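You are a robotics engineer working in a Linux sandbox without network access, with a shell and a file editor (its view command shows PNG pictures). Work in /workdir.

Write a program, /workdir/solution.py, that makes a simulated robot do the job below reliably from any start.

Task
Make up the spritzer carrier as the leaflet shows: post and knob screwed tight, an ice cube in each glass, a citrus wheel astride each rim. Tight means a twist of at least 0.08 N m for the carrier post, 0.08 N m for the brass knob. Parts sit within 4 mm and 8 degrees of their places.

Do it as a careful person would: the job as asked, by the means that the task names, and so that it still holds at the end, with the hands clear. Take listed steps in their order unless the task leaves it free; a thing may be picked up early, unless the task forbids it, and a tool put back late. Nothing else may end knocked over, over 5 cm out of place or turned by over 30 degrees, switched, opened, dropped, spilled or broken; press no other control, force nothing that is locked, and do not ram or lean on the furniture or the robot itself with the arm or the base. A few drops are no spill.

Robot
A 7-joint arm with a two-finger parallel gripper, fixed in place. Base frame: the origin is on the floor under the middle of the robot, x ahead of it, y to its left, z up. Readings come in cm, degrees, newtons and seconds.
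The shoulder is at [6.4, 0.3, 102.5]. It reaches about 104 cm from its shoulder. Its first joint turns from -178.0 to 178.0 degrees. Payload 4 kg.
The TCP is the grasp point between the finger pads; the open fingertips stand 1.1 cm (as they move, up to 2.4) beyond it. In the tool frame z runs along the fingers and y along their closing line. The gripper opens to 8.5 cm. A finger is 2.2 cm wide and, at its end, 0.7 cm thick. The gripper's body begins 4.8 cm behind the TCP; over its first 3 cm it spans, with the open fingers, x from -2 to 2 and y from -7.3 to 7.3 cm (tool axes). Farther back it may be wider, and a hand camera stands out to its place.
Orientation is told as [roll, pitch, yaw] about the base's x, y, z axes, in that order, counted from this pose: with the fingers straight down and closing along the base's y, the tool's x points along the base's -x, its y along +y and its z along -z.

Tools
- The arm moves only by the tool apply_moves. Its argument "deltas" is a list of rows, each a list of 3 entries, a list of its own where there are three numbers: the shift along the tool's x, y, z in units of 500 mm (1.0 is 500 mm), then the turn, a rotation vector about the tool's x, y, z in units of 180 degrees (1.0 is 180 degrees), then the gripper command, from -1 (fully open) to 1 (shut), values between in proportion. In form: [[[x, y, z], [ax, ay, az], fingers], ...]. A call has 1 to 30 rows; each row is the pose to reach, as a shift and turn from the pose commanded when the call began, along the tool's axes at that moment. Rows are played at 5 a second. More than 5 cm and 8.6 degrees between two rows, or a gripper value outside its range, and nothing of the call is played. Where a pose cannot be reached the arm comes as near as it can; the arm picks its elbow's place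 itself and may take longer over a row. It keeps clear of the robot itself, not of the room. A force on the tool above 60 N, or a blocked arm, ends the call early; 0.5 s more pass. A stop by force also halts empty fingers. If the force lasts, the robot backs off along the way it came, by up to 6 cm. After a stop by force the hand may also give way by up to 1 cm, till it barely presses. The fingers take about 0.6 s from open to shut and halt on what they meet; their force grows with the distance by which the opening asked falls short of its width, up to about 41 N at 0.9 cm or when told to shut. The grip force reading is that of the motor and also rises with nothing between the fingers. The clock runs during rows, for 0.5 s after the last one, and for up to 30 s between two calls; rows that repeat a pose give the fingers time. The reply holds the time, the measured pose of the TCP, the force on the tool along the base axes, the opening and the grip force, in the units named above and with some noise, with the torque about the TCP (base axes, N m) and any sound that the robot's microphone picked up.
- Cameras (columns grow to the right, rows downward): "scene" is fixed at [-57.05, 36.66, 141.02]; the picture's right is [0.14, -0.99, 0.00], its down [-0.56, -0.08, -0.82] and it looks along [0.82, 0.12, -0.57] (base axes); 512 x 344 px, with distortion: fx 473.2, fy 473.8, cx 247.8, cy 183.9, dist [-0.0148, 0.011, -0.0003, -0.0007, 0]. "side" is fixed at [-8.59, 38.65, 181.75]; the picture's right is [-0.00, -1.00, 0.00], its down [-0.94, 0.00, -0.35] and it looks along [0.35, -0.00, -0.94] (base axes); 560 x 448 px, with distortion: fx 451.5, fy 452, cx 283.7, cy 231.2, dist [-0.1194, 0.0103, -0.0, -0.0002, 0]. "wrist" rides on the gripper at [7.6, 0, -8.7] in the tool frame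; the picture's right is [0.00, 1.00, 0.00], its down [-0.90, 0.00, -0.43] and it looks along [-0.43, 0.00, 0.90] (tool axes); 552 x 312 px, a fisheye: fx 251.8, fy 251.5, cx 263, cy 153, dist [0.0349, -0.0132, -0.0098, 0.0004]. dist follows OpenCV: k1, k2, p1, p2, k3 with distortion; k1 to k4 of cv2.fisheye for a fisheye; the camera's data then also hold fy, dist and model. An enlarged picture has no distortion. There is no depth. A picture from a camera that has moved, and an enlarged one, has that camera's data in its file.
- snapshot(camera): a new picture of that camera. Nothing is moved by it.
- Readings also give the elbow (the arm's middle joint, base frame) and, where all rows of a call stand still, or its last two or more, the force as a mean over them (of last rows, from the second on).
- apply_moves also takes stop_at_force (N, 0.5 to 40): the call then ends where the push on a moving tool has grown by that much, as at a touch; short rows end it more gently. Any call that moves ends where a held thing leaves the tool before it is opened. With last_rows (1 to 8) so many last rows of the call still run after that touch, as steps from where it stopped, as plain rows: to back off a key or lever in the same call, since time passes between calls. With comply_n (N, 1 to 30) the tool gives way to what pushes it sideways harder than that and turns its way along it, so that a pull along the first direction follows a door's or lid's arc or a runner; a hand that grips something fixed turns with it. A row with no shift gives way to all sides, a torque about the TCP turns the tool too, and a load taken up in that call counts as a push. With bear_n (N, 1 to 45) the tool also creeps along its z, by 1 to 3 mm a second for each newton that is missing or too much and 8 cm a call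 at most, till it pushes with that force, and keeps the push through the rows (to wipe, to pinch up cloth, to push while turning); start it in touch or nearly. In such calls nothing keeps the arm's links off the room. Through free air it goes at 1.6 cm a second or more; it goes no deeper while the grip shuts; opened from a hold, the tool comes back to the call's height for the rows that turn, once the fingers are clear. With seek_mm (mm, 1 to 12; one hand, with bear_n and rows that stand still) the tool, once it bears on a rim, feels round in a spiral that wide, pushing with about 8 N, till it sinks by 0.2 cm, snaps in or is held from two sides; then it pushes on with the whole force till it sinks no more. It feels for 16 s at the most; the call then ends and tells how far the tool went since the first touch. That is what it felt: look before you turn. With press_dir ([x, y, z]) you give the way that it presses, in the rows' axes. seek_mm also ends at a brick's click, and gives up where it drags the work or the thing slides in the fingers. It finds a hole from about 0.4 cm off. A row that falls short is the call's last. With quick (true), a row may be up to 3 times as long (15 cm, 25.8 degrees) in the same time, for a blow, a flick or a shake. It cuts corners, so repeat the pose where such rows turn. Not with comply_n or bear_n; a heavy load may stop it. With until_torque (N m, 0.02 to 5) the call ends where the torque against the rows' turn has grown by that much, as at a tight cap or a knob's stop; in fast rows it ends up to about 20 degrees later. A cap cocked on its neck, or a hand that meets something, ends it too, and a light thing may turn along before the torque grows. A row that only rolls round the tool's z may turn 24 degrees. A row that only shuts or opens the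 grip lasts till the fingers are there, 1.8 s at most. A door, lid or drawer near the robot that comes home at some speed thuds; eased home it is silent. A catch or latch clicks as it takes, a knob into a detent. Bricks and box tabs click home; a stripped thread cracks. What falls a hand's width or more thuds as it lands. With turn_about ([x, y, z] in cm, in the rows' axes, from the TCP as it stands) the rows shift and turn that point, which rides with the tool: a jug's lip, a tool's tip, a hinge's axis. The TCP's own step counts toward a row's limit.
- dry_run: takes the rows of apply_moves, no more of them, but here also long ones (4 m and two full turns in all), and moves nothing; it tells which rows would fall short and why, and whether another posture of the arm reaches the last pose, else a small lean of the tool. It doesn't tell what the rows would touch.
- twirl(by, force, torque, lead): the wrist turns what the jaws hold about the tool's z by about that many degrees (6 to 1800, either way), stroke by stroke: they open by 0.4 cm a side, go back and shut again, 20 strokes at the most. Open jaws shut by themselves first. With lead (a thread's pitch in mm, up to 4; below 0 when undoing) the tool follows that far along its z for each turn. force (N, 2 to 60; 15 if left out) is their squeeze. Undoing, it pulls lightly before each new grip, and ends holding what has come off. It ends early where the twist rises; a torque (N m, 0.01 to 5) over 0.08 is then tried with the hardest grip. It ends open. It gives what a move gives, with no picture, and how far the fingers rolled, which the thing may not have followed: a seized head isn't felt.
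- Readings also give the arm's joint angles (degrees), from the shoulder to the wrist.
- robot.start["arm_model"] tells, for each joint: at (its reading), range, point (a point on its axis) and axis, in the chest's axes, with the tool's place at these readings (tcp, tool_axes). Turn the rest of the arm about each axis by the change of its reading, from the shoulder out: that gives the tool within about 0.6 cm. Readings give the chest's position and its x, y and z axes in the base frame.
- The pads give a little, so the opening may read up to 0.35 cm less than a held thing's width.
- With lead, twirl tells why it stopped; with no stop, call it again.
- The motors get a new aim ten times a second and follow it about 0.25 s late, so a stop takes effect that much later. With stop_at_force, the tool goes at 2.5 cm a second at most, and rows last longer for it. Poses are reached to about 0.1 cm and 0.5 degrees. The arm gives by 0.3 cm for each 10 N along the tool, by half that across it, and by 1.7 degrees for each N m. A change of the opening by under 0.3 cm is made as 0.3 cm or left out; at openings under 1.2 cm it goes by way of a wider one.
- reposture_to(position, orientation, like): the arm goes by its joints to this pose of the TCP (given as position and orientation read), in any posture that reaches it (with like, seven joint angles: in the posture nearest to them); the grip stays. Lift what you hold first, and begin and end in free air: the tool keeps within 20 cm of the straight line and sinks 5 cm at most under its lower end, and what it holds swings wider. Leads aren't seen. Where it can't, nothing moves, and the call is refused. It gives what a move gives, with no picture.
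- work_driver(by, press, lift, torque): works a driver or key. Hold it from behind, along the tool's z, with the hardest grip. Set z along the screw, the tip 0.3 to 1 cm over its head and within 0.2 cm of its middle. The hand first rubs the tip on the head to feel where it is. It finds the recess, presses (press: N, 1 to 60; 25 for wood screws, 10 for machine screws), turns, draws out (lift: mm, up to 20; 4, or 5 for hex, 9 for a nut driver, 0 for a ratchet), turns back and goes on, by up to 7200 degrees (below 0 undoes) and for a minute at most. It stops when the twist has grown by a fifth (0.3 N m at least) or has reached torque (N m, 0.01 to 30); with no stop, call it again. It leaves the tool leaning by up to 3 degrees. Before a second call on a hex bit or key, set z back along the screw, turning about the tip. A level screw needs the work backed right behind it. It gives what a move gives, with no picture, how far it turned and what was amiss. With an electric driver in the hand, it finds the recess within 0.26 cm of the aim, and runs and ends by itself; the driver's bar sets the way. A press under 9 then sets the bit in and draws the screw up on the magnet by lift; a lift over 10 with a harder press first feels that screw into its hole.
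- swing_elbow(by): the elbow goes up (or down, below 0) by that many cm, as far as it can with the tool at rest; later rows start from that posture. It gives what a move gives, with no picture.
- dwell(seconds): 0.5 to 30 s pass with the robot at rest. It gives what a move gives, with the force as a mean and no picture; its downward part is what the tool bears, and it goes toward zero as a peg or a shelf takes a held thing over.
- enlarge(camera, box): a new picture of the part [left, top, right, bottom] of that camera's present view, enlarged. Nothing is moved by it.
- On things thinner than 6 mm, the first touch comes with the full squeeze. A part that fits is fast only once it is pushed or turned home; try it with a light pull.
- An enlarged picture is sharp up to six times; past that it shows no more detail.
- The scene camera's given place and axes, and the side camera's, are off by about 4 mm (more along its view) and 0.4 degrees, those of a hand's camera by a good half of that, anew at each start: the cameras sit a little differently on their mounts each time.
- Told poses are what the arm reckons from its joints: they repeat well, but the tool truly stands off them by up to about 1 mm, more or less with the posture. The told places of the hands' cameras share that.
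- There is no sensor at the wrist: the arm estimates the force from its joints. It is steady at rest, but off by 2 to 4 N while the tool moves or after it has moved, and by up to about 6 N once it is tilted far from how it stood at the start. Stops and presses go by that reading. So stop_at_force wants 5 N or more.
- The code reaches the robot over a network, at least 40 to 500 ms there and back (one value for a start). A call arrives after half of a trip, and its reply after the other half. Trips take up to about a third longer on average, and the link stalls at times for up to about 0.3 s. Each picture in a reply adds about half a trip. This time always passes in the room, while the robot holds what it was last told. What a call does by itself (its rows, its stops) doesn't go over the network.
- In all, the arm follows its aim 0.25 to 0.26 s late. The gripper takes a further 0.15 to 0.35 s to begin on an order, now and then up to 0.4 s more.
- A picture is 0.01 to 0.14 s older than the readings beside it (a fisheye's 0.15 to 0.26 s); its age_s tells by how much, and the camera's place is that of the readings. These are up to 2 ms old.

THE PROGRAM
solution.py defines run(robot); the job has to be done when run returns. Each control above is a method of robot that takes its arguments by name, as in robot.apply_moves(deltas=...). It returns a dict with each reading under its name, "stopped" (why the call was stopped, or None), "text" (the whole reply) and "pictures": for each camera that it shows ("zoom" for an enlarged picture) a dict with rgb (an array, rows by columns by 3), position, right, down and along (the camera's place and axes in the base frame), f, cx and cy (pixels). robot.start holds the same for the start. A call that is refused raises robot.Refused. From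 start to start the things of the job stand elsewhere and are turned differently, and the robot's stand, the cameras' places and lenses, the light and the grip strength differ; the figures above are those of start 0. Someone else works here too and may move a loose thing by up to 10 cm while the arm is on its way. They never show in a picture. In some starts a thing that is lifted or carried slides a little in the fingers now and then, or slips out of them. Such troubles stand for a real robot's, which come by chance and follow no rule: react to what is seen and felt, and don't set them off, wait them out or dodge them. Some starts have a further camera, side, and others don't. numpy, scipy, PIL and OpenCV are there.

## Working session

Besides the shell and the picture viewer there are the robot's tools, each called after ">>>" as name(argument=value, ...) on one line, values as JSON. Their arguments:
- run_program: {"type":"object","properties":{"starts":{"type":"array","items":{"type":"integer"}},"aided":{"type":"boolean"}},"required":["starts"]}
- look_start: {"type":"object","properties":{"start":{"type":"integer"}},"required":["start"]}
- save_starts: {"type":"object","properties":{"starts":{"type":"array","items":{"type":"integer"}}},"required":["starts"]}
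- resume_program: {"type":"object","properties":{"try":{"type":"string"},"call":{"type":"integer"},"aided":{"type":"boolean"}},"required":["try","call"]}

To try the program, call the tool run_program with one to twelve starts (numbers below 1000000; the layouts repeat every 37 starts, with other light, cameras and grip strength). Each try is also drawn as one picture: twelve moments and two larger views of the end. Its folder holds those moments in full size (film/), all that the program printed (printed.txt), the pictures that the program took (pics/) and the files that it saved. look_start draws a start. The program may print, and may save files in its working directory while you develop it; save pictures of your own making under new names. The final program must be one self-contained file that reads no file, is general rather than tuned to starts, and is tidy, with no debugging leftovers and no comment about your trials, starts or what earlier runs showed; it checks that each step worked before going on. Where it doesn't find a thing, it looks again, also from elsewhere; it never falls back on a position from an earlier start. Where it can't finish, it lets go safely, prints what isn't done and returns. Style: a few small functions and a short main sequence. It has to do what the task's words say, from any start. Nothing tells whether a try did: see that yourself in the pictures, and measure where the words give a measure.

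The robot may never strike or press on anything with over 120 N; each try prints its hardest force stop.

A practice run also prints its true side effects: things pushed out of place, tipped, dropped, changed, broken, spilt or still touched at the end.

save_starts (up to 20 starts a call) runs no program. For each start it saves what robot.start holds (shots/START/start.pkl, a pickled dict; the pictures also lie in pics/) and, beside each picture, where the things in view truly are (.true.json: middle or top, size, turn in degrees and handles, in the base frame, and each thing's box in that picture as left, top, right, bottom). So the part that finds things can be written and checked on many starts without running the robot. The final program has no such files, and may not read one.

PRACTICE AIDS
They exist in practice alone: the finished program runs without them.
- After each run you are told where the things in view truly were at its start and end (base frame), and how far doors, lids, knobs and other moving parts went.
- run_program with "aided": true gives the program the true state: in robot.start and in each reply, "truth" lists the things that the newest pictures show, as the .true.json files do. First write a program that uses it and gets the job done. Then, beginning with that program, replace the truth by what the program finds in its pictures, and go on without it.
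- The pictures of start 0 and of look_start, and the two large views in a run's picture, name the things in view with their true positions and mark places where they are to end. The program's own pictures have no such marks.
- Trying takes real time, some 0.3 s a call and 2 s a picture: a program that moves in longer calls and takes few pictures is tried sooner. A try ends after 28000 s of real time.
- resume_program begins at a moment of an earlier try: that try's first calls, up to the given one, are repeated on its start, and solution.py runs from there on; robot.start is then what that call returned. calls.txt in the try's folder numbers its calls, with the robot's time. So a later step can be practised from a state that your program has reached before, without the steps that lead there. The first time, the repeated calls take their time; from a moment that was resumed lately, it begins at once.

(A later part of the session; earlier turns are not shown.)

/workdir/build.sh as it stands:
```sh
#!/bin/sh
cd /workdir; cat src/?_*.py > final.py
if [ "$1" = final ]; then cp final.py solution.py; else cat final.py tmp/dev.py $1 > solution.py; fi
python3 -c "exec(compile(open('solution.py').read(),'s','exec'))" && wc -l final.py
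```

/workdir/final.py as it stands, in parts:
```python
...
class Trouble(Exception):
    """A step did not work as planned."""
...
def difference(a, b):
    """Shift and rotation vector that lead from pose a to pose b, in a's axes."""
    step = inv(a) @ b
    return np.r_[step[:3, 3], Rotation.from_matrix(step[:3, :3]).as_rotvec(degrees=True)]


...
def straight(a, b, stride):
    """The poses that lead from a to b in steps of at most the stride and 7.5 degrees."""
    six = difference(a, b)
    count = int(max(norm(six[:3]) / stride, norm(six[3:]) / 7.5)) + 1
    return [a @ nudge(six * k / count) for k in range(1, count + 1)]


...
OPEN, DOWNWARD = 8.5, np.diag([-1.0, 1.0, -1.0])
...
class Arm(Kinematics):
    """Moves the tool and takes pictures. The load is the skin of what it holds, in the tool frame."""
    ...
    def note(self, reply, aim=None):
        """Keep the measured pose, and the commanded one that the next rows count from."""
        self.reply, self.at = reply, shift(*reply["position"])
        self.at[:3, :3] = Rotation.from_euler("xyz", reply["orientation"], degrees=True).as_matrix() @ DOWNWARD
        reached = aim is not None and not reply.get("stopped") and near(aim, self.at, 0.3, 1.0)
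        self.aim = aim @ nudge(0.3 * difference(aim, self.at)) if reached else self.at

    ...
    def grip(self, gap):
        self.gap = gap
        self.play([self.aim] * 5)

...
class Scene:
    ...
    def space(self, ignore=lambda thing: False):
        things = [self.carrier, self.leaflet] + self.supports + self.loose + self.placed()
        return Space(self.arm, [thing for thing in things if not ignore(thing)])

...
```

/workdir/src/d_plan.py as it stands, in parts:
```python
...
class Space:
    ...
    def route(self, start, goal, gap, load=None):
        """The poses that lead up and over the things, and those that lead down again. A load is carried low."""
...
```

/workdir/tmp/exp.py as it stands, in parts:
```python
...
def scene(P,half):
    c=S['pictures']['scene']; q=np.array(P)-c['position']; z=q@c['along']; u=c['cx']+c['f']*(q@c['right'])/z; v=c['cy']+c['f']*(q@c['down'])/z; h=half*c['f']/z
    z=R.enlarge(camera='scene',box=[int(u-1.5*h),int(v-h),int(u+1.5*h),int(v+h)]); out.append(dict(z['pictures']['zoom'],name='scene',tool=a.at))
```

>>> run_program(starts=[230,231,232,233,234,235,236,237,238,239,240,241])

```text
start 230: the program ran to its end; ended at 1043 s after 309 calls; force stops 0; side effects: none; picture: runs/089_start230/film.png
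truly, at the start (base frame, cm): spritzer carrier middle [42.3, 36.8, 76.0], turned -57.0 degrees; spritzer glass middle [13.2, 43.4, 78.2], turned -23.0 degrees; berry ice cube middle [45.4, 9.8, 75.9], turned -49.0 degrees; lime wheel middle [57.7, 21.8, 76.9], turned 54.0 degrees; spritzer glass middle [27.9, 48.6, 78.2], turned 146.0 degrees; berry ice cube middle [49.7, 5.7, 75.9], turned -45.0 degrees; lemon wheel middle [61.9, 18.8, 76.9], turned 54.0 degrees; spritzer glass middle [23.7, 68.0, 78.2], turned 45.0 degrees; berry ice cube middle [49.5, 14.1, 75.9], turned -41.0 degrees; lime wheel middle [66.1, 15.7, 76.9], turned 54.0 degrees; spritzer glass middle [16.8, 57.7, 78.2], turned 143.0 degrees; berry ice cube middle [53.9, 10.0, 75.9], turned -37.0 degrees; lemon wheel middle [70.2, 12.6, 76.9], turned 54.0 degrees; carrier post middle [20.3, 39.2, 75.4], turned -129.0 degrees; brass knob middle [38.0, 58.6, 75.6], turned -173.0 degrees; ice dish middle [49.6, 9.9, 74.6], turned -43.0 degrees
truly, at the end (base frame, cm): spritzer carrier middle [42.3, 36.8, 76.0], turned -57.0 degrees; spritzer glass middle [49.7, 35.3, 79.4], turned 100.0 degrees; berry ice cube middle [40.8, 29.4, 77.5], turned -147.0 degrees; lime wheel middle [52.4, 34.8, 83.0], turned -12.0 degrees; spritzer glass middle [43.9, 44.3, 79.4], turned 179.0 degrees; berry ice cube middle [34.8, 38.5, 77.5], turned -144.0 degrees; lemon wheel middle [44.4, 46.9, 83.0], turned 78.0 degrees; spritzer glass middle [40.7, 29.4, 79.4], turned 153.0 degrees; berry ice cube middle [49.8, 35.4, 77.5], turned -147.0 degrees; lime wheel middle [32.2, 39.0, 83.0], turned 168.0 degrees; spritzer glass middle [34.8, 38.4, 79.4], turned -94.0 degrees; berry ice cube middle [43.9, 44.5, 77.5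], turned 33.0 degrees; lemon wheel middle [40.2, 26.8, 83.0], turned -102.0 degrees; carrier post middle [42.3, 36.8, 83.6], turned 112.0 degrees; brass knob middle [42.3, 36.8, 91.0], turned -46.0 degrees; leaflet middle [64.2, 54.4, 87.3], turned -45.0 degrees
14 done 621 s  [] c 0.05/3 c 0.07/0 c 0.09/-0 c 0.19/-0 w 0.03/0 w 0.11/0 w 0.05/0 w 0.10/-0

start 231: the program ran to its end; ended at 1037 s after 400 calls; force stops 0; side effects: none; picture: runs/089_start231/film.png
truly, at the start (base frame, cm): spritzer carrier middle [43.9, 38.0, 76.0], turned -51.0 degrees; spritzer glass middle [17.6, 74.8, 78.2], turned 115.0 degrees; berry ice cube middle [55.3, 21.7, 75.9], turned -79.0 degrees; lime wheel middle [64.8, 34.7, 76.9], turned 44.0 degrees; spritzer glass middle [24.4, 47.9, 78.2], turned -12.0 degrees; berry ice cube middle [57.0, 16.0, 75.9], turned -75.0 degrees; lemon wheel middle [68.4, 31.0, 76.9], turned 44.0 degrees; spritzer glass middle [31.9, 66.2, 78.2], turned 154.0 degrees; berry ice cube middle [61.1, 23.4, 75.9], turned -71.0 degrees; lime wheel middle [72.1, 27.2, 76.9], turned 44.0 degrees; spritzer glass middle [14.1, 54.2, 78.2], turned -30.0 degrees; berry ice cube middle [62.8, 17.7, 75.9], turned -67.0 degrees; lemon wheel middle [75.7, 23.5, 76.9], turned 44.0 degrees; carrier post middle [38.8, 55.7, 75.4], turned 28.0 degrees; brass knob middle [5.6, 59.3, 75.6], turned -97.0 degrees
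truly, at the end (base frame, cm): spritzer carrier middle [43.8, 38.2, 76.0], turned -60.0 degrees; spritzer glass middle [42.0, 30.8, 79.4], turned 74.0 degrees; berry ice cube middle [36.5, 40.2, 77.5], turned 33.0 degrees; lime wheel middle [53.9, 35.4, 83.0], turned -15.0 degrees; spritzer glass middle [45.8, 45.6, 79.4], turned 108.0 degrees; berry ice cube middle [51.2, 36.1, 77.5], turned 120.0 degrees; lemon wheel middle [46.5, 48.2, 83.0], turned 75.0 degrees; spritzer glass middle [36.4, 40.2, 79.4], turned 74.0 degrees; berry ice cube middle [42.0, 30.7, 77.5], turned -61.0 degrees; lime wheel middle [33.8, 40.8, 83.0], turned 165.0 degrees; spritzer glass middle [51.2, 36.2, 79.4], turned 90.0 degrees; berry ice cube middle [45.9, 45.5, 77.5], turned -58.0 degrees; lemon wheel middle [41.2, 28.2, 83.0], turned 75.0 degrees; carrier post middle [43.8, 38.2, 83.6], turned 135.0 degrees; brass knob middle [43.8, 38.2, 91.0], turned 20.0 degrees; leaflet middle [55.9, 68.9, 87.3], turned -48.0 degrees
14 done 606 s  ['post:fill the thing has slipped from the fingers', 'post:line_up the thing has slipped from the fingers'] c 0.08/4 c 0.20/-0 c 0.16/0 c 0.09/2 w 0.09/0 w 0.01/0 w 0.07/-0 w 0.04/0

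start 232: the program ran to its end; ended at 959 s after 350 calls; force stops 0; side effects: none; picture: runs/089_start232/film.png
truly, at the start (base frame, cm): spritzer carrier middle [50.8, 37.2, 76.0], turned -46.0 degrees; spritzer glass middle [19.5, 58.1, 78.2], turned -54.0 degrees; berry ice cube middle [50.7, 14.2, 75.9], turned -64.0 degrees; lime wheel middle [66.1, 29.5, 76.9], turned 32.0 degrees; spritzer glass middle [22.7, 48.1, 78.2], turned -118.0 degrees; berry ice cube middle [53.9, 9.1, 75.9], turned -60.0 degrees; lemon wheel middle [68.8, 25.1, 76.9], turned 32.0 degrees; spritzer glass middle [34.5, 44.6, 78.2], turned 177.0 degrees; berry ice cube middle [55.8, 17.4, 75.9], turned -56.0 degrees; lime wheel middle [71.5, 20.6, 76.9], turned 32.0 degrees; spritzer glass middle [32.6, 58.1, 78.2], turned -149.0 degrees; berry ice cube middle [59.0, 12.3, 75.9], turned -52.0 degrees; lemon wheel middle [74.3, 16.2, 76.9], turned 32.0 degrees; carrier post middle [44.4, 59.7, 75.4], turned -44.0 degrees; brass knob middle [28.3, 39.0, 75.6], turned 49.0 degrees; ice dish middle [54.8, 13.3, 74.6], turned -58.0 degrees
truly, at the end (base frame, cm): spritzer carrier middle [50.7, 37.3, 76.0], turned -50.0 degrees; spritzer glass middle [50.1, 29.8, 79.4], turned -13.0 degrees; berry ice cube middle [51.4, 44.9, 77.5], turned -138.0 degrees; lime wheel middle [60.9, 36.7, 83.0], turned -5.0 degrees; spritzer glass middle [58.3, 36.7, 79.4], turned 133.0 degrees; berry ice cube middle [58.4, 36.7, 77.5], turned -135.0 degrees; lemon wheel middle [51.6, 47.7, 83.0], turned 85.0 degrees; spritzer glass middle [51.4, 45.0, 79.4], turned -144.0 degrees; berry ice cube middle [50.2, 29.7, 77.5], turned 130.0 degrees; lime wheel middle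 [40.4, 38.2, 83.0], turned 175.0 degrees; spritzer glass middle [43.0, 37.9, 79.4], turned -18.0 degrees; berry ice cube middle [43.1, 38.0, 77.5], turned -139.0 degrees; lemon wheel middle [49.9, 27.0, 83.0], turned -95.0 degrees; carrier post middle [50.7, 37.3, 83.6], turned 130.0 degrees; brass knob middle [50.7, 37.3, 91.0], turned 89.0 degrees; leaflet middle [68.4, 56.4, 87.3], turned -45.0 degrees
14 done 574 s  ['centre_ice', 'centre_ice'] c 0.05/1 c 0.16/0 c 0.04/5 c 0.16/2 w 0.06/-0 w 0.07/0 w 0.28/-0 w 0.09/-0

start 233: the program ran to its end; ended at 1219 s after 444 calls; force stops 0; side effects: none; picture: runs/089_start233/film.png
truly, at the start (base frame, cm): spritzer carrier middle [42.2, 38.1, 76.0], turned -153.0 degrees; spritzer glass middle [28.7, 58.5, 78.2], turned 8.0 degrees; berry ice cube middle [48.4, 15.7, 75.9], turned -54.0 degrees; lime wheel middle [64.9, 35.0, 76.9], turned 16.0 degrees; spritzer glass middle [18.1, 45.4, 78.2], turned -162.0 degrees; berry ice cube middle [52.5, 11.2, 75.9], turned -50.0 degrees; lemon wheel middle [66.4, 30.0, 76.9], turned 16.0 degrees; spritzer glass middle [14.9, 70.7, 78.2], turned -146.0 degrees; berry ice cube middle [52.9, 19.7, 75.9], turned -46.0 degrees; lime wheel middle [67.8, 25.0, 76.9], turned 16.0 degrees; spritzer glass middle [8.2, 53.3, 78.2], turned -96.0 degrees; berry ice cube middle [56.9, 15.3, 75.9], turned -42.0 degrees; lemon wheel middle [69.3, 20.0, 76.9], turned 16.0 degrees; carrier post middle [41.6, 61.6, 75.4], turned 91.0 degrees; brass knob middle [35.6, 75.0, 75.6], turned -120.0 degrees
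truly, at the end (base frame, cm): spritzer carrier middle [42.2, 38.0, 76.0], turned -158.0 degrees; spritzer glass middle [35.3, 41.0, 79.4], turned 121.0 degrees; berry ice cube middle [39.2, 31.0, 77.5], turned -66.0 degrees; lime wheel middle [38.3, 28.4, 83.0], turned 68.0 degrees; spritzer glass middle [45.1, 45.0, 79.4], turned -56.0 degrees; berry ice cube middle [49.2, 35.2, 77.5], turned 116.0 degrees; lemon wheel middle [32.7, 42.0, 83.0], turned 158.0 degrees; spritzer glass middle [39.3, 31.0, 79.4], turned -179.0 degrees; berry ice cube middle [35.3, 41.0, 77.5], turned -68.0 degrees; lime wheel middle [46.2, 47.5, 83.0], turned 67.0 degrees; spritzer glass middle [49.2, 35.1, 79.4], turned -164.0 degrees; berry ice cube middle [45.1, 44.9, 77.5], turned 22.0 degrees; lemon wheel middle [51.8, 34.1, 83.0], turned -23.0 degrees; carrier post middle [42.2, 38.0, 83.6], turned 134.0 degrees; brass knob middle [42.2, 38.0, 91.0], turned -73.0 degrees; leaflet middle [64.2, 61.4, 87.3], turned -45.0 degrees
14 done 764 s  ['centre_ice', 'turn_ice', 'centre_ice', 'centre_ice'] c 0.14/-0 c 0.08/0 c 0.06/2 c 0.10/4 w 0.06/-0 w 0.08/1 w 0.12/0 w 0.04/-0

start 234: the program ran to its end; ended at 1138 s after 413 calls; force stops 0; side effects: none; picture: runs/089_start234/film.png
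truly, at the start (base frame, cm): spritzer carrier middle [27.3, 41.4, 76.0], turned 140.0 degrees; spritzer glass middle [46.4, 55.4, 78.2], turned -78.0 degrees; berry ice cube middle [40.9, 23.4, 75.9], turned -54.0 degrees; lime wheel middle [52.6, 43.9, 76.9], turned 33.0 degrees; spritzer glass middle [14.2, 55.5, 78.2], turned 149.0 degrees; berry ice cube middle [44.9, 19.0, 75.9], turned -50.0 degrees; lemon wheel middle [55.5, 39.5, 76.9], turned 33.0 degrees; spritzer glass middle [35.5, 65.6, 78.2], turned -127.0 degrees; berry ice cube middle [45.3, 27.4, 75.9], turned -46.0 degrees; lime wheel middle [58.3, 35.2, 76.9], turned 33.0 degrees; spritzer glass middle [36.2, 82.8, 78.2], turned 171.0 degrees; berry ice cube middle [49.3, 23.0, 75.9], turned -42.0 degrees; lemon wheel middle [61.2, 30.8, 76.9], turned 33.0 degrees; carrier post middle [21.8, 76.8, 75.4], turned -28.0 degrees; brass knob middle [38.6, 50.8, 75.6], turned 126.0 degrees; ice dish middle [45.1, 23.2, 74.6], turned -48.0 degrees
truly, at the end (base frame, cm): spritzer carrier middle [27.2, 41.6, 76.0], turned 134.0 degrees; spritzer glass middle [34.8, 41.6, 79.4], turned 39.0 degrees; berry ice cube middle [26.9, 34.0, 77.5], turned 39.0 degrees; lime wheel middle [16.7, 41.6, 83.0], turned 179.0 degrees; spritzer glass middle [27.2, 49.1, 79.4], turned 89.0 degrees; berry ice cube middle [19.5, 41.5, 77.5], turned -135.0 degrees; lemon wheel middle [27.0, 31.2, 83.0], turned 89.0 degrees; spritzer glass middle [19.5, 41.7, 79.4], turned -98.0 degrees; berry ice cube middle [34.7, 41.6, 77.5], turned 44.0 degrees; lime wheel middle [37.5, 41.5, 83.0], turned 0.0 degrees; spritzer glass middle [27.0, 34.0, 79.4], turned -140.0 degrees; berry ice cube middle [27.2, 49.2, 77.5],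 turned -136.0 degrees; lemon wheel middle [27.2, 51.9, 83.0], turned 89.0 degrees; carrier post middle [27.2, 41.6, 83.6], turned -66.0 degrees; brass knob middle [27.2, 41.6, 91.0], turned -142.0 degrees; ice dish middle [45.1, 23.2, 74.6], turned -48.0 degrees
14 done 705 s  ['centre_ice', 'turn_ice', 'centre_ice', 'turn_ice'] c 0.14/3 c 0.23/-6 c 0.25/0 c 0.08/-3 w 0.08/-0 w 0.11/-0 w 0.06/0 w 0.05/0

start 235: the program ran to its end; ended at 949 s after 343 calls; force stops 0; side effects: none; picture: runs/089_start235/film.png
truly, at the start (base frame, cm): spritzer carrier middle [31.9, 43.7, 76.0], turned 118.0 degrees; spritzer glass middle [12.8, 53.1, 78.2], turned 94.0 degrees; berry ice cube middle [41.7, 21.7, 75.9], turned -48.0 degrees; lime wheel middle [51.9, 34.8, 76.9], turned 55.0 degrees; spritzer glass middle [2.2, 69.8, 78.2], turned -161.0 degrees; berry ice cube middle [46.2, 17.7, 75.9], turned -44.0 degrees; lemon wheel middle [56.2, 31.9, 76.9], turned 55.0 degrees; spritzer glass middle [41.1, 59.8, 78.2], turned 90.0 degrees; berry ice cube middle [45.7, 26.1, 75.9], turned -40.0 degrees; lime wheel middle [60.5, 28.9, 76.9], turned 55.0 degrees; spritzer glass middle [33.0, 70.4, 78.2], turned 31.0 degrees; berry ice cube middle [50.2, 22.1, 75.9], turned -36.0 degrees; lemon wheel middle [64.8, 25.9, 76.9], turned 55.0 degrees; carrier post middle [52.3, 49.2, 75.4], turned 53.0 degrees; brass knob middle [24.1, 84.2, 75.6], turned -46.0 degrees
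truly, at the end (base frame, cm): spritzer carrier middle [31.9, 43.7, 76.0], turned 118.0 degrees; spritzer glass middle [34.1, 51.0, 79.4], turned 123.0 degrees; berry ice cube middle [29.5, 36.3, 77.5], turned -149.0 degrees; lime wheel middle [41.8, 40.8, 83.0], turned -17.0 degrees; spritzer glass middle [24.6, 45.9, 79.4], turned -133.0 degrees; berry ice cube middle [34.1, 51.0, 77.5], turned 25.0 degrees; lemon wheel middle [34.8, 53.6, 83.0], turned 73.0 degrees; spritzer glass middle [39.2, 41.6, 79.4], turned 148.0 degrees; berry ice cube middle [24.7, 46.0, 77.5], turned 28.0 degrees; lime wheel middle [22.0, 46.7, 83.0], turned 163.0 degrees; spritzer glass middle [29.7, 36.4, 79.4], turned 29.0 degrees; berry ice cube middle [39.2, 41.5, 77.5], turned 114.0 degrees; lemon wheel middle [28.9, 33.9, 83.0], turned 72.0 degrees; carrier post middle [31.9, 43.7, 83.6], turned -171.0 degrees; brass knob middle [31.9, 43.7, 91.0], turned -24.0 degrees
14 done 614 s  ['centre_ice'] c 0.04/1 c 0.21/3 c 0.04/-3 c 0.03/-3 w 0.07/-0 w 0.07/-1 w 0.09/-0 w 0.08/0

start 236: the program ran to its end; ended at 882 s after 295 calls; force stops 0; side effects: none; picture: runs/089_start236/film.png
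truly, at the start (base frame, cm): spritzer carrier middle [43.0, 38.3, 76.0], turned -41.0 degrees; spritzer glass middle [18.8, 36.8, 78.2], turned -130.0 degrees; berry ice cube middle [48.9, 15.5, 75.9], turned -49.0 degrees; lime wheel middle [62.3, 32.8, 76.9], turned 31.0 degrees; spritzer glass middle [30.9, 27.4, 78.2], turned 97.0 degrees; berry ice cube middle [53.3, 11.4, 75.9], turned -45.0 degrees; lemon wheel middle [65.0, 28.3, 76.9], turned 31.0 degrees; spritzer glass middle [19.3, 74.1, 78.2], turned 152.0 degrees; berry ice cube middle [53.0, 19.9, 75.9], turned -41.0 degrees; lime wheel middle [67.7, 23.9, 76.9], turned 31.0 degrees; spritzer glass middle [6.2, 52.3, 78.2], turned 148.0 degrees; berry ice cube middle [57.4, 15.7, 75.9], turned -37.0 degrees; lemon wheel middle [70.4, 19.4, 76.9], turned 31.0 degrees; carrier post middle [29.4, 54.9, 75.4], turned -88.0 degrees; brass knob middle [10.3, 42.7, 75.6], turned -2.0 degrees; leaflet middle [59.5, 58.6, 87.3], turned -46.0 degrees
truly, at the end (base frame, cm): spritzer carrier middle [43.0, 38.2, 76.0], turned -45.0 degrees; spritzer glass middle [50.7, 38.3, 79.4], turned -175.0 degrees; berry ice cube middle [50.7, 38.3, 77.5], turned -135.0 degrees; lime wheel middle [53.3, 38.3, 83.0], turned 0.0 degrees; spritzer glass middle [35.5, 38.2, 79.4], turned -127.0 degrees; berry ice cube middle [43.0, 45.7, 77.5], turned -48.0 degrees; lemon wheel middle [43.0, 48.5, 83.0], turned 91.0 degrees; spritzer glass middle [43.0, 30.6, 79.4], turned 157.0 degrees; berry ice cube middle [35.2, 38.3, 77.5], turned -131.0 degrees; lime wheel middle [32.9, 38.2, 83.0], turned -179.0 degrees; spritzer glass middle [43.0, 45.9, 79.4], turned 102.0 degrees; berry ice cube middle [43.1, 30.6, 77.5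], turned -43.0 degrees; lemon wheel middle [43.1, 28.0, 83.0], turned -90.0 degrees; carrier post middle [43.0, 38.2, 83.6], turned 135.0 degrees; brass knob middle [43.0, 38.2, 91.0], turned 13.0 degrees; leaflet middle [59.5, 58.6, 87.3], turned -46.0 degrees
14 done 525 s  [] c 0.26/4 c 0.02/1 c 0.06/-0 c 0.11/-5 w 0.11/0 w 0.13/-0 w 0.05/-0 w 0.04/0

start 237: the program ran to its end; ended at 1231 s after 400 calls; force stops 0; side effects: none; picture: runs/089_start237/film.png
truly, at the start (base frame, cm): spritzer carrier middle [42.9, 44.5, 76.0], turned -3.0 degrees; spritzer glass middle [34.8, 25.8, 78.2], turned -127.0 degrees; berry ice cube middle [52.5, 18.3, 75.9], turned -33.0 degrees; lime wheel middle [62.3, 35.5, 76.9], turned 45.0 degrees; spritzer glass middle [14.1, 48.3, 78.2], turned -150.0 degrees; berry ice cube middle [57.9, 15.6, 75.9], turned -29.0 degrees; lemon wheel middle [66.0, 31.8, 76.9], turned 45.0 degrees; spritzer glass middle [23.0, 37.1, 78.2], turned 78.0 degrees; berry ice cube middle [55.3, 23.7, 75.9], turned -25.0 degrees; lime wheel middle [69.7, 28.1, 76.9], turned 45.0 degrees; spritzer glass middle [31.9, 66.3, 78.2], turned -125.0 degrees; berry ice cube middle [60.6, 21.0, 75.9], turned -21.0 degrees; lemon wheel middle [73.3, 24.4, 76.9], turned 45.0 degrees; carrier post middle [17.4, 65.0, 75.4], turned 114.0 degrees; brass knob middle [27.5, 59.7, 75.6], turned 123.0 degrees; ice dish middle [56.6, 19.7, 74.6], turned -27.0 degrees
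truly, at the end (base frame, cm): spritzer carrier middle [42.9, 44.5, 76.0], turned -5.0 degrees; spritzer glass middle [47.8, 38.6, 79.4], turned -132.0 degrees; berry ice cube middle [47.8, 38.7, 77.5], turned 85.0 degrees; lime wheel middle [50.9, 51.2, 83.0], turned 40.0 degrees; spritzer glass middle [48.9, 49.4, 79.4], turned 32.0 degrees; berry ice cube middle [38.2, 50.4, 77.5], turned -97.0 degrees; lemon wheel middle [36.5, 52.5, 83.0], turned 130.0 degrees; spritzer glass middle [38.2, 50.4, 79.4], turned -107.0 degrees; berry ice cube middle [37.1, 39.6, 77.5], turned 85.0 degrees; lime wheel middle [35.0, 37.9, 83.0], turned 39.0 degrees; spritzer glass middle [37.1, 39.7, 79.4], turned -161.0 degrees; berry ice cube middle [48.8, 49.3, 77.5], turned -7.0 degrees; lemon wheel middle [49.5, 36.6, 83.0], turned -50.0 degrees; carrier post middle [42.9, 44.5, 83.6], turned 167.0 degrees; brass knob middle [42.9, 44.5, 91.0], turned -152.0 degrees; leaflet middle [67.7, 56.6, 87.3], turned -45.0 degrees
14 done 724 s  ['glass:sight the glass is no longer where it was', 'centre_ice', 'turn_ice'] c 0.09/1 c 0.10/1 c 0.04/0 c 0.09/-2 w 0.03/-0 w 0.06/0 w 0.07/0 w 0.12/0

start 238: the program ran to its end; ended at 1139 s after 432 calls; force stops 0; side effects: none; picture: runs/089_start238/film.png
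truly, at the start (base frame, cm): spritzer carrier middle [41.1, 30.8, 76.0], turned -153.0 degrees; spritzer glass middle [14.9, 48.6, 78.2], turned 133.0 degrees; berry ice cube middle [52.7, 12.5, 75.9], turned -49.0 degrees; lime wheel middle [64.7, 25.1, 76.9], turned 64.0 degrees; spritzer glass middle [22.3, 69.8, 78.2], turned -48.0 degrees; berry ice cube middle [57.1, 8.4, 75.9], turned -45.0 degrees; lemon wheel middle [69.4, 22.8, 76.9], turned 64.0 degrees; spritzer glass middle [55.9, 43.0, 78.2], turned 151.0 degrees; berry ice cube middle [56.8, 16.9, 75.9], turned -41.0 degrees; lime wheel middle [74.1, 20.5, 76.9], turned 64.0 degrees; spritzer glass middle [29.2, 50.9, 78.2], turned -118.0 degrees; berry ice cube middle [61.2, 12.8, 75.9], turned -37.0 degrees; lemon wheel middle [78.7, 18.2, 76.9], turned 64.0 degrees; carrier post middle [42.6, 62.5, 75.4], turned 134.0 degrees; brass knob middle [44.1, 50.5, 75.6], turned 134.0 degrees; ice dish middle [56.9, 12.6, 74.6], turned -43.0 degrees
truly, at the end (base frame, cm): spritzer carrier middle [41.1, 30.8, 76.0], turned -156.0 degrees; spritzer glass middle [43.9, 37.8, 79.4], turned 152.0 degrees; berry ice cube middle [34.0, 33.3, 77.5], turned 24.0 degrees; lime wheel middle [44.8, 40.3, 83.0], turned -111.0 degrees; spritzer glass middle [38.4, 23.6, 79.4], turned -100.0 degrees; berry ice cube middle [48.1, 28.0, 77.5], turned -67.0 degrees; lemon wheel middle [50.7, 27.1, 83.0], turned 160.0 degrees; spritzer glass middle [34.0, 33.4, 79.4], turned -95.0 degrees; berry ice cube middle [38.4, 23.7, 77.5], turned 22.0 degrees; lime wheel middle [37.5, 21.1, 83.0], turned 70.0 degrees; spritzer glass middle [48.3, 28.0, 79.4], turned -94.0 degrees; berry ice cube middle [43.9, 37.9, 77.5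], turned -66.0 degrees; lemon wheel middle [31.4, 34.3, 83.0], turned -21.0 degrees; carrier post middle [41.1, 30.8, 83.6], turned 129.0 degrees; brass knob middle [41.1, 30.8, 91.0], turned -107.0 degrees; ice dish middle [56.9, 12.6, 74.6], turned -43.0 degrees
14 done 712 s  ['centre_ice', 'centre_ice', 'centre_ice', 'cube:centre_ice the thing has slipped from the fingers', 'centre_ice'] c 0.02/-1 c 0.13/0 c 0.14/-3 c 0.30/-1 w 0.10/-0 w 0.07/-0 w 0.04/0 w 0.15/-0

start 239: the program ran to its end; ended at 1106 s after 396 calls; force stops 0; side effects: none; picture: runs/089_start239/film.png
truly, at the start (base frame, cm): spritzer carrier middle [31.0, 46.7, 76.0], turned 141.0 degrees; spritzer glass middle [16.3, 65.7, 78.2], turned 149.0 degrees; berry ice cube middle [35.8, 24.5, 75.9], turned -36.0 degrees; lime wheel middle [56.7, 38.0, 76.9], turned 23.0 degrees; spritzer glass middle [7.3, 57.7, 78.2], turned -32.0 degrees; berry ice cube middle [41.0, 21.6, 75.9], turned -32.0 degrees; lemon wheel middle [58.7, 33.3, 76.9], turned 23.0 degrees; spritzer glass middle [19.4, 57.6, 78.2], turned -45.0 degrees; berry ice cube middle [38.8, 29.7, 75.9], turned -28.0 degrees; lime wheel middle [60.8, 28.5, 76.9], turned 23.0 degrees; spritzer glass middle [-2.3, 60.5, 78.2], turned -54.0 degrees; berry ice cube middle [44.0, 26.8, 75.9], turned -24.0 degrees; lemon wheel middle [62.9, 23.7, 76.9], turned 23.0 degrees; carrier post middle [25.6, 78.3, 75.4], turned -5.0 degrees; brass knob middle [30.2, 67.5, 75.6], turned -83.0 degrees; ice dish middle [39.9, 25.7, 74.6], turned -30.0 degrees
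truly, at the end (base frame, cm): spritzer carrier middle [30.9, 46.7, 76.0], turned 133.0 degrees; spritzer glass middle [30.7, 39.2, 79.4], turned -79.0 degrees; berry ice cube middle [30.5, 39.2, 77.5], turned 46.0 degrees; lime wheel middle [20.7, 47.0, 83.0], turned 178.0 degrees; spritzer glass middle [31.2, 54.4, 79.4], turned 11.0 degrees; berry ice cube middle [23.3, 46.9, 77.5], turned 133.0 degrees; lemon wheel middle [30.7, 36.4, 83.0], turned 88.0 degrees; spritzer glass middle [23.4, 47.0, 79.4], turned -7.0 degrees; berry ice cube middle [38.7, 46.6, 77.5], turned 41.0 degrees; lime wheel middle [41.4, 46.5, 83.0], turned -1.0 degrees; spritzer glass middle [38.6, 46.6, 79.4], turned -103.0 degrees; berry ice cube middle [31.2, 54.3, 77.5], turned -137.0 degrees; lemon wheel middle [31.2, 57.0, 83.0], turned 88.0 degrees; carrier post middle [30.9, 46.7, 83.6], turned -68.0 degrees; brass knob middle [30.9, 46.7, 91.0], turned 30.0 degrees; leaflet middle [59.5, 59.7, 87.3], turned -47.0 degrees
14 done 692 s  ['centre_ice', 'cube:centre_ice the thing has slipped from the fingers', 'centre_ice'] c 0.05/0 c 0.25/3 c 0.18/-2 c 0.07/-0 w 0.09/-0 w 0.07/-0 w 0.07/0 w 0.11/-0

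start 240: the program ran to its end; ended at 1048 s after 366 calls; force stops 0; side effects: none; picture: runs/089_start240/film.png
truly, at the start (base frame, cm): spritzer carrier middle [28.9, 28.7, 76.0], turned -136.0 degrees; spritzer glass middle [27.7, 53.1, 78.2], turned 164.0 degrees; berry ice cube middle [39.8, 10.0, 75.9], turned -35.0 degrees; lime wheel middle [50.6, 26.7, 76.9], turned 51.0 degrees; spritzer glass middle [6.8, 44.6, 78.2], turned -165.0 degrees; berry ice cube middle [45.0, 7.1, 75.9], turned -31.0 degrees; lemon wheel middle [54.6, 23.4, 76.9], turned 51.0 degrees; spritzer glass middle [43.1, 40.3, 78.2], turned -139.0 degrees; berry ice cube middle [42.7, 15.2, 75.9], turned -27.0 degrees; lime wheel middle [58.6, 20.1, 76.9], turned 51.0 degrees; spritzer glass middle [8.5, 64.2, 78.2], turned -6.0 degrees; berry ice cube middle [48.0, 12.3, 75.9], turned -23.0 degrees; lemon wheel middle [62.7, 16.9, 76.9], turned 51.0 degrees; carrier post middle [19.1, 48.7, 75.4], turned -46.0 degrees; brass knob middle [15.8, 39.3, 75.6], turned -82.0 degrees; ice dish middle [43.9, 11.1, 74.6], turned -29.0 degrees
truly, at the end (base frame, cm): spritzer carrier middle [28.8, 28.6, 76.0], turned -138.0 degrees; spritzer glass middle [21.3, 29.2, 79.4], turned -154.0 degrees; berry ice cube middle [28.4, 20.9, 77.5], turned 39.0 degrees; lime wheel middle [29.5, 39.0, 83.0], turned 87.0 degrees; spritzer glass middle [29.3, 36.2, 79.4], turned 146.0 degrees; berry ice cube middle [21.2, 29.1, 77.5], turned 42.0 degrees; lemon wheel middle [39.2, 28.1, 83.0], turned -4.0 degrees; spritzer glass middle [36.4, 28.2, 79.4], turned -97.0 degrees; berry ice cube middle [36.5, 28.2, 77.5], turned -48.0 degrees; lime wheel middle [28.2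, 18.3, 83.0], turned -94.0 degrees; spritzer glass middle [28.3, 21.0, 79.4], turned -55.0 degrees; berry ice cube middle [29.3, 36.2, 77.5], turned -135.0 degrees; lemon wheel middle [18.5, 29.2, 83.0], turned 177.0 degrees; carrier post middle [28.8, 28.6, 83.6], turned 132.0 degrees; brass knob middle [28.8, 28.6, 91.0], turned 46.0 degrees; ice dish middle [43.9, 11.1, 74.6], turned -29.0 degrees
14 done 637 s  ['centre_ice', 'centre_ice'] c 0.03/4 c 0.03/1 c 0.07/-3 c 0.10/0 w 0.06/0 w 0.05/0 w 0.10/-0 w 0.03/-0

start 241: the program ran to its end; ended at 1002 s after 371 calls; force stops 0; side effects: none; picture: runs/089_start241/film.png
truly, at the start (base frame, cm): spritzer carrier middle [44.0, 41.1, 76.0], turned 29.0 degrees; spritzer glass middle [36.4, 23.8, 78.2], turned 107.0 degrees; berry ice cube middle [51.3, 13.4, 75.9], turned -37.0 degrees; lime wheel middle [64.3, 26.7, 76.9], turned 54.0 degrees; spritzer glass middle [15.0, 60.1, 78.2], turned -56.0 degrees; berry ice cube middle [56.4, 10.4, 75.9], turned -33.0 degrees; lemon wheel middle [68.5, 23.7, 76.9], turned 54.0 degrees; spritzer glass middle [28.9, 51.4, 78.2], turned 86.0 degrees; berry ice cube middle [54.3, 18.6, 75.9], turned -29.0 degrees; lime wheel middle [72.7, 20.7, 76.9], turned 54.0 degrees; spritzer glass middle [22.8, 38.5, 78.2], turned -135.0 degrees; berry ice cube middle [59.5, 15.5, 75.9], turned -25.0 degrees; lemon wheel middle [76.9, 17.6, 76.9], turned 54.0 degrees; carrier post middle [44.3, 62.0, 75.4], turned -47.0 degrees; brass knob middle [32.9, 63.8, 75.6], turned -121.0 degrees; ice dish middle [55.4, 14.5, 74.6], turned -31.0 degrees
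truly, at the end (base frame, cm): spritzer carrier middle [44.0, 41.1, 76.0], turned 29.0 degrees; spritzer glass middle [36.7, 43.4, 79.4], turned 134.0 degrees; berry ice cube middle [36.8, 43.4, 77.5], turned 30.0 degrees; lime wheel middle [46.9, 51.1, 83.0], turned 74.0 degrees; spritzer glass middle [41.9, 33.9, 79.4], turned -27.0 degrees; berry ice cube middle [51.2, 39.1, 77.5], turned -152.0 degrees; lemon wheel middle [53.9, 38.3, 83.0], turned -17.0 degrees; spritzer glass middle [46.2, 48.6, 79.4], turned -156.0 degrees; berry ice cube middle [42.0, 33.8, 77.5], turned -60.0 degrees; lime wheel middle [41.2, 31.2, 83.0], turned 74.0 degrees; spritzer glass middle [51.3, 39.1, 79.4], turned -8.0 degrees; berry ice cube middle [46.1, 48.5, 77.5], turned 28.0 degrees; lemon wheel middle [34.1, 44.1, 83.0], turned 164.0 degrees; carrier post middle [44.0, 41.1, 83.6], turned -148.0 degrees; brass knob middle [44.0, 41.1, 91.0], turned 6.0 degrees; leaflet middle [63.6, 62.3, 87.3], turned -45.0 degrees
14 done 606 s  ['post:close_on the post is not in the fingers', 'turn_ice', 'centre_ice'] c 0.06/-1 c 0.13/1 c 0.09/1 c 0.20/-0 w 0.05/0 w 0.03/0 w 0.04/0 w 0.10/-0
```

```bash
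cd /workdir; for r in 238 239; do grep -B4 -A2 "TROUBLE in centre_ice" runs/089_start$r/log.txt | cut -c1-230; done; grep -E "judge (lime|lemon)" runs/089_start232/log.txt | grep "True True" | cut -c1-120
```

```text
   #287 apply_m 2  t 856.2 r543 [39.35, 21.77, 89.43] F [-1.3, -1.0, 0.7] gap 7.6 0.0 q11,24,-13,109,-13,47,100 
   #288 apply_m 16 {'stop_at_force': 6} t 860.0 r544 [38.5, 23.46, 82.08] F [-0.8, -1.2, 0.1] gap 7.6 0.0 q15,32,-11,114,-15,34,102 
   #289 apply_m 5  t 862.2 r545 [38.48, 23.44, 82.13] F [-0.3, -0.5, 0.3] gap 5.78 37.4 q15,32,-11,114,-15,33,102 
  #290 apply_m 7  t 864.2 r546 [38.49, 23.49, 86.4] F [0.9, -0.5, 0.4] gap 3.91 2.8 q16,27,-11,112,-14,41,99 ['stopped in row 7: the held thing left the tool; the commanded pose is now the measured one']
  TROUBLE in centre_ice the thing has slipped from the fingers
Looking again: the thing has slipped from the fingers.
recover 
   #222 apply_m 2  t 772.4 r513 [40.11, 45.01, 89.38] F [2.2, -1.7, 1.8] gap 7.64 0.1 q31,44,-25,75,3,61,81 
   #223 apply_m 16 {'stop_at_force': 6} t 776.2 r515 [38.78, 46.44, 82.09] F [1.3, -0.1, 2.9] gap 7.64 0.0 q33,50,-24,79,5,51,80 
   #224 apply_m 5  t 778.1 r515 [38.8, 46.44, 82.13] F [1.7, -0.2, 2.1] gap 5.66 37.6 q33,50,-24,79,5,51,80 
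  #225 apply_m 7  t 780.2 r516 [38.86, 46.49, 86.42] F [2.2, 1.4, 1.3] gap 2.51 2.8 q33,46,-25,77,4,56,80 ['stopped in row 7: the held thing left the tool; the commanded pose is now the measured one']
  TROUBLE in centre_ice the thing has slipped from the fingers
Looking again: the thing has slipped from the fingers.
recover 
 -> judge lime wheel True True q0.92  off [-0.1   0.2  -0.01  0.    0.   -0.42] 
 -> judge lemon wheel True True q0.86  off [-0.02  0.05  0.01  0.    0.    0.24] 
 -> judge lemon wheel True True q0.83  off [-0.04  0.06  0.01  0.    0.    0.17] 
 -> judge lime wheel True True q0.91  off [ 0.   -0.02 -0.    0.    0.   -0.19] 
-> judge lime wheel True True q0.91  off [-0.02 -0.05 -0.    0.    0.   -0.42] 
-> judge lemon wheel True True q0.79  off [-0.03  0.06  0.02  0.    0.    0.2 ] 
-> judge lime wheel True True q0.91  off [-0.18  0.22 -0.01  0.    0.   -0.31] 
-> judge lemon wheel True True q0.76  off [-0.09  0.01  0.01  0.    0.   -0.37] 
```

```bash
cd /workdir; cat > tmp/exp5.py <<'EOF'
# experiment: let go of two random things in mid-carry
_cross5=Arm.cross; ST={}
def cross(s,goal,space):
    if 'rng' not in ST:
        ST['rng']=np.random.default_rng(int(s.robot.start['pictures']['wrist']['rgb'].sum())); ST['n']=0
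        ST['when']=set(ST['rng'].choice(14,2,replace=False).tolist())
    n=sum(p.filled for p in JOB.scene.places)
    if s.load is not None and n in ST['when'] and any(f.name=='line_up' for f in traceback.extract_stack()):
        ST['when'].discard(n)
        over,down=space.route(s.aim,goal,s.gap,s.load); poses=over+down
        poses=[row for a,b in zip([s.aim]+poses,poses) for row in straight(a,b,4.5)][:30]
        k=int(ST['rng'].integers(1,max(len(poses)-3,2))); part=poses[:k+3]
        steps=[difference(s.aim,p) for p in part]; wide=min(JOB.grasp.width+1.5,OPEN)
        rows=[[(st[:3]/50).tolist(),(st[3:]/180).tolist(),float(np.clip(1-2*(s.gap if i<k else wide)/OPEN,-1,1))] for i,st in enumerate(steps)]
        s.note(s.robot.apply_moves(deltas=rows),part[-1]); s.gap=wide; s.grip(wide)
        raise Trouble('DROP %s'%JOB.held.kind)
    return _cross5(s,goal,space)
Arm.cross=cross
EOF
./build.sh tmp/exp5.py
```

```text
1562 final.py
```

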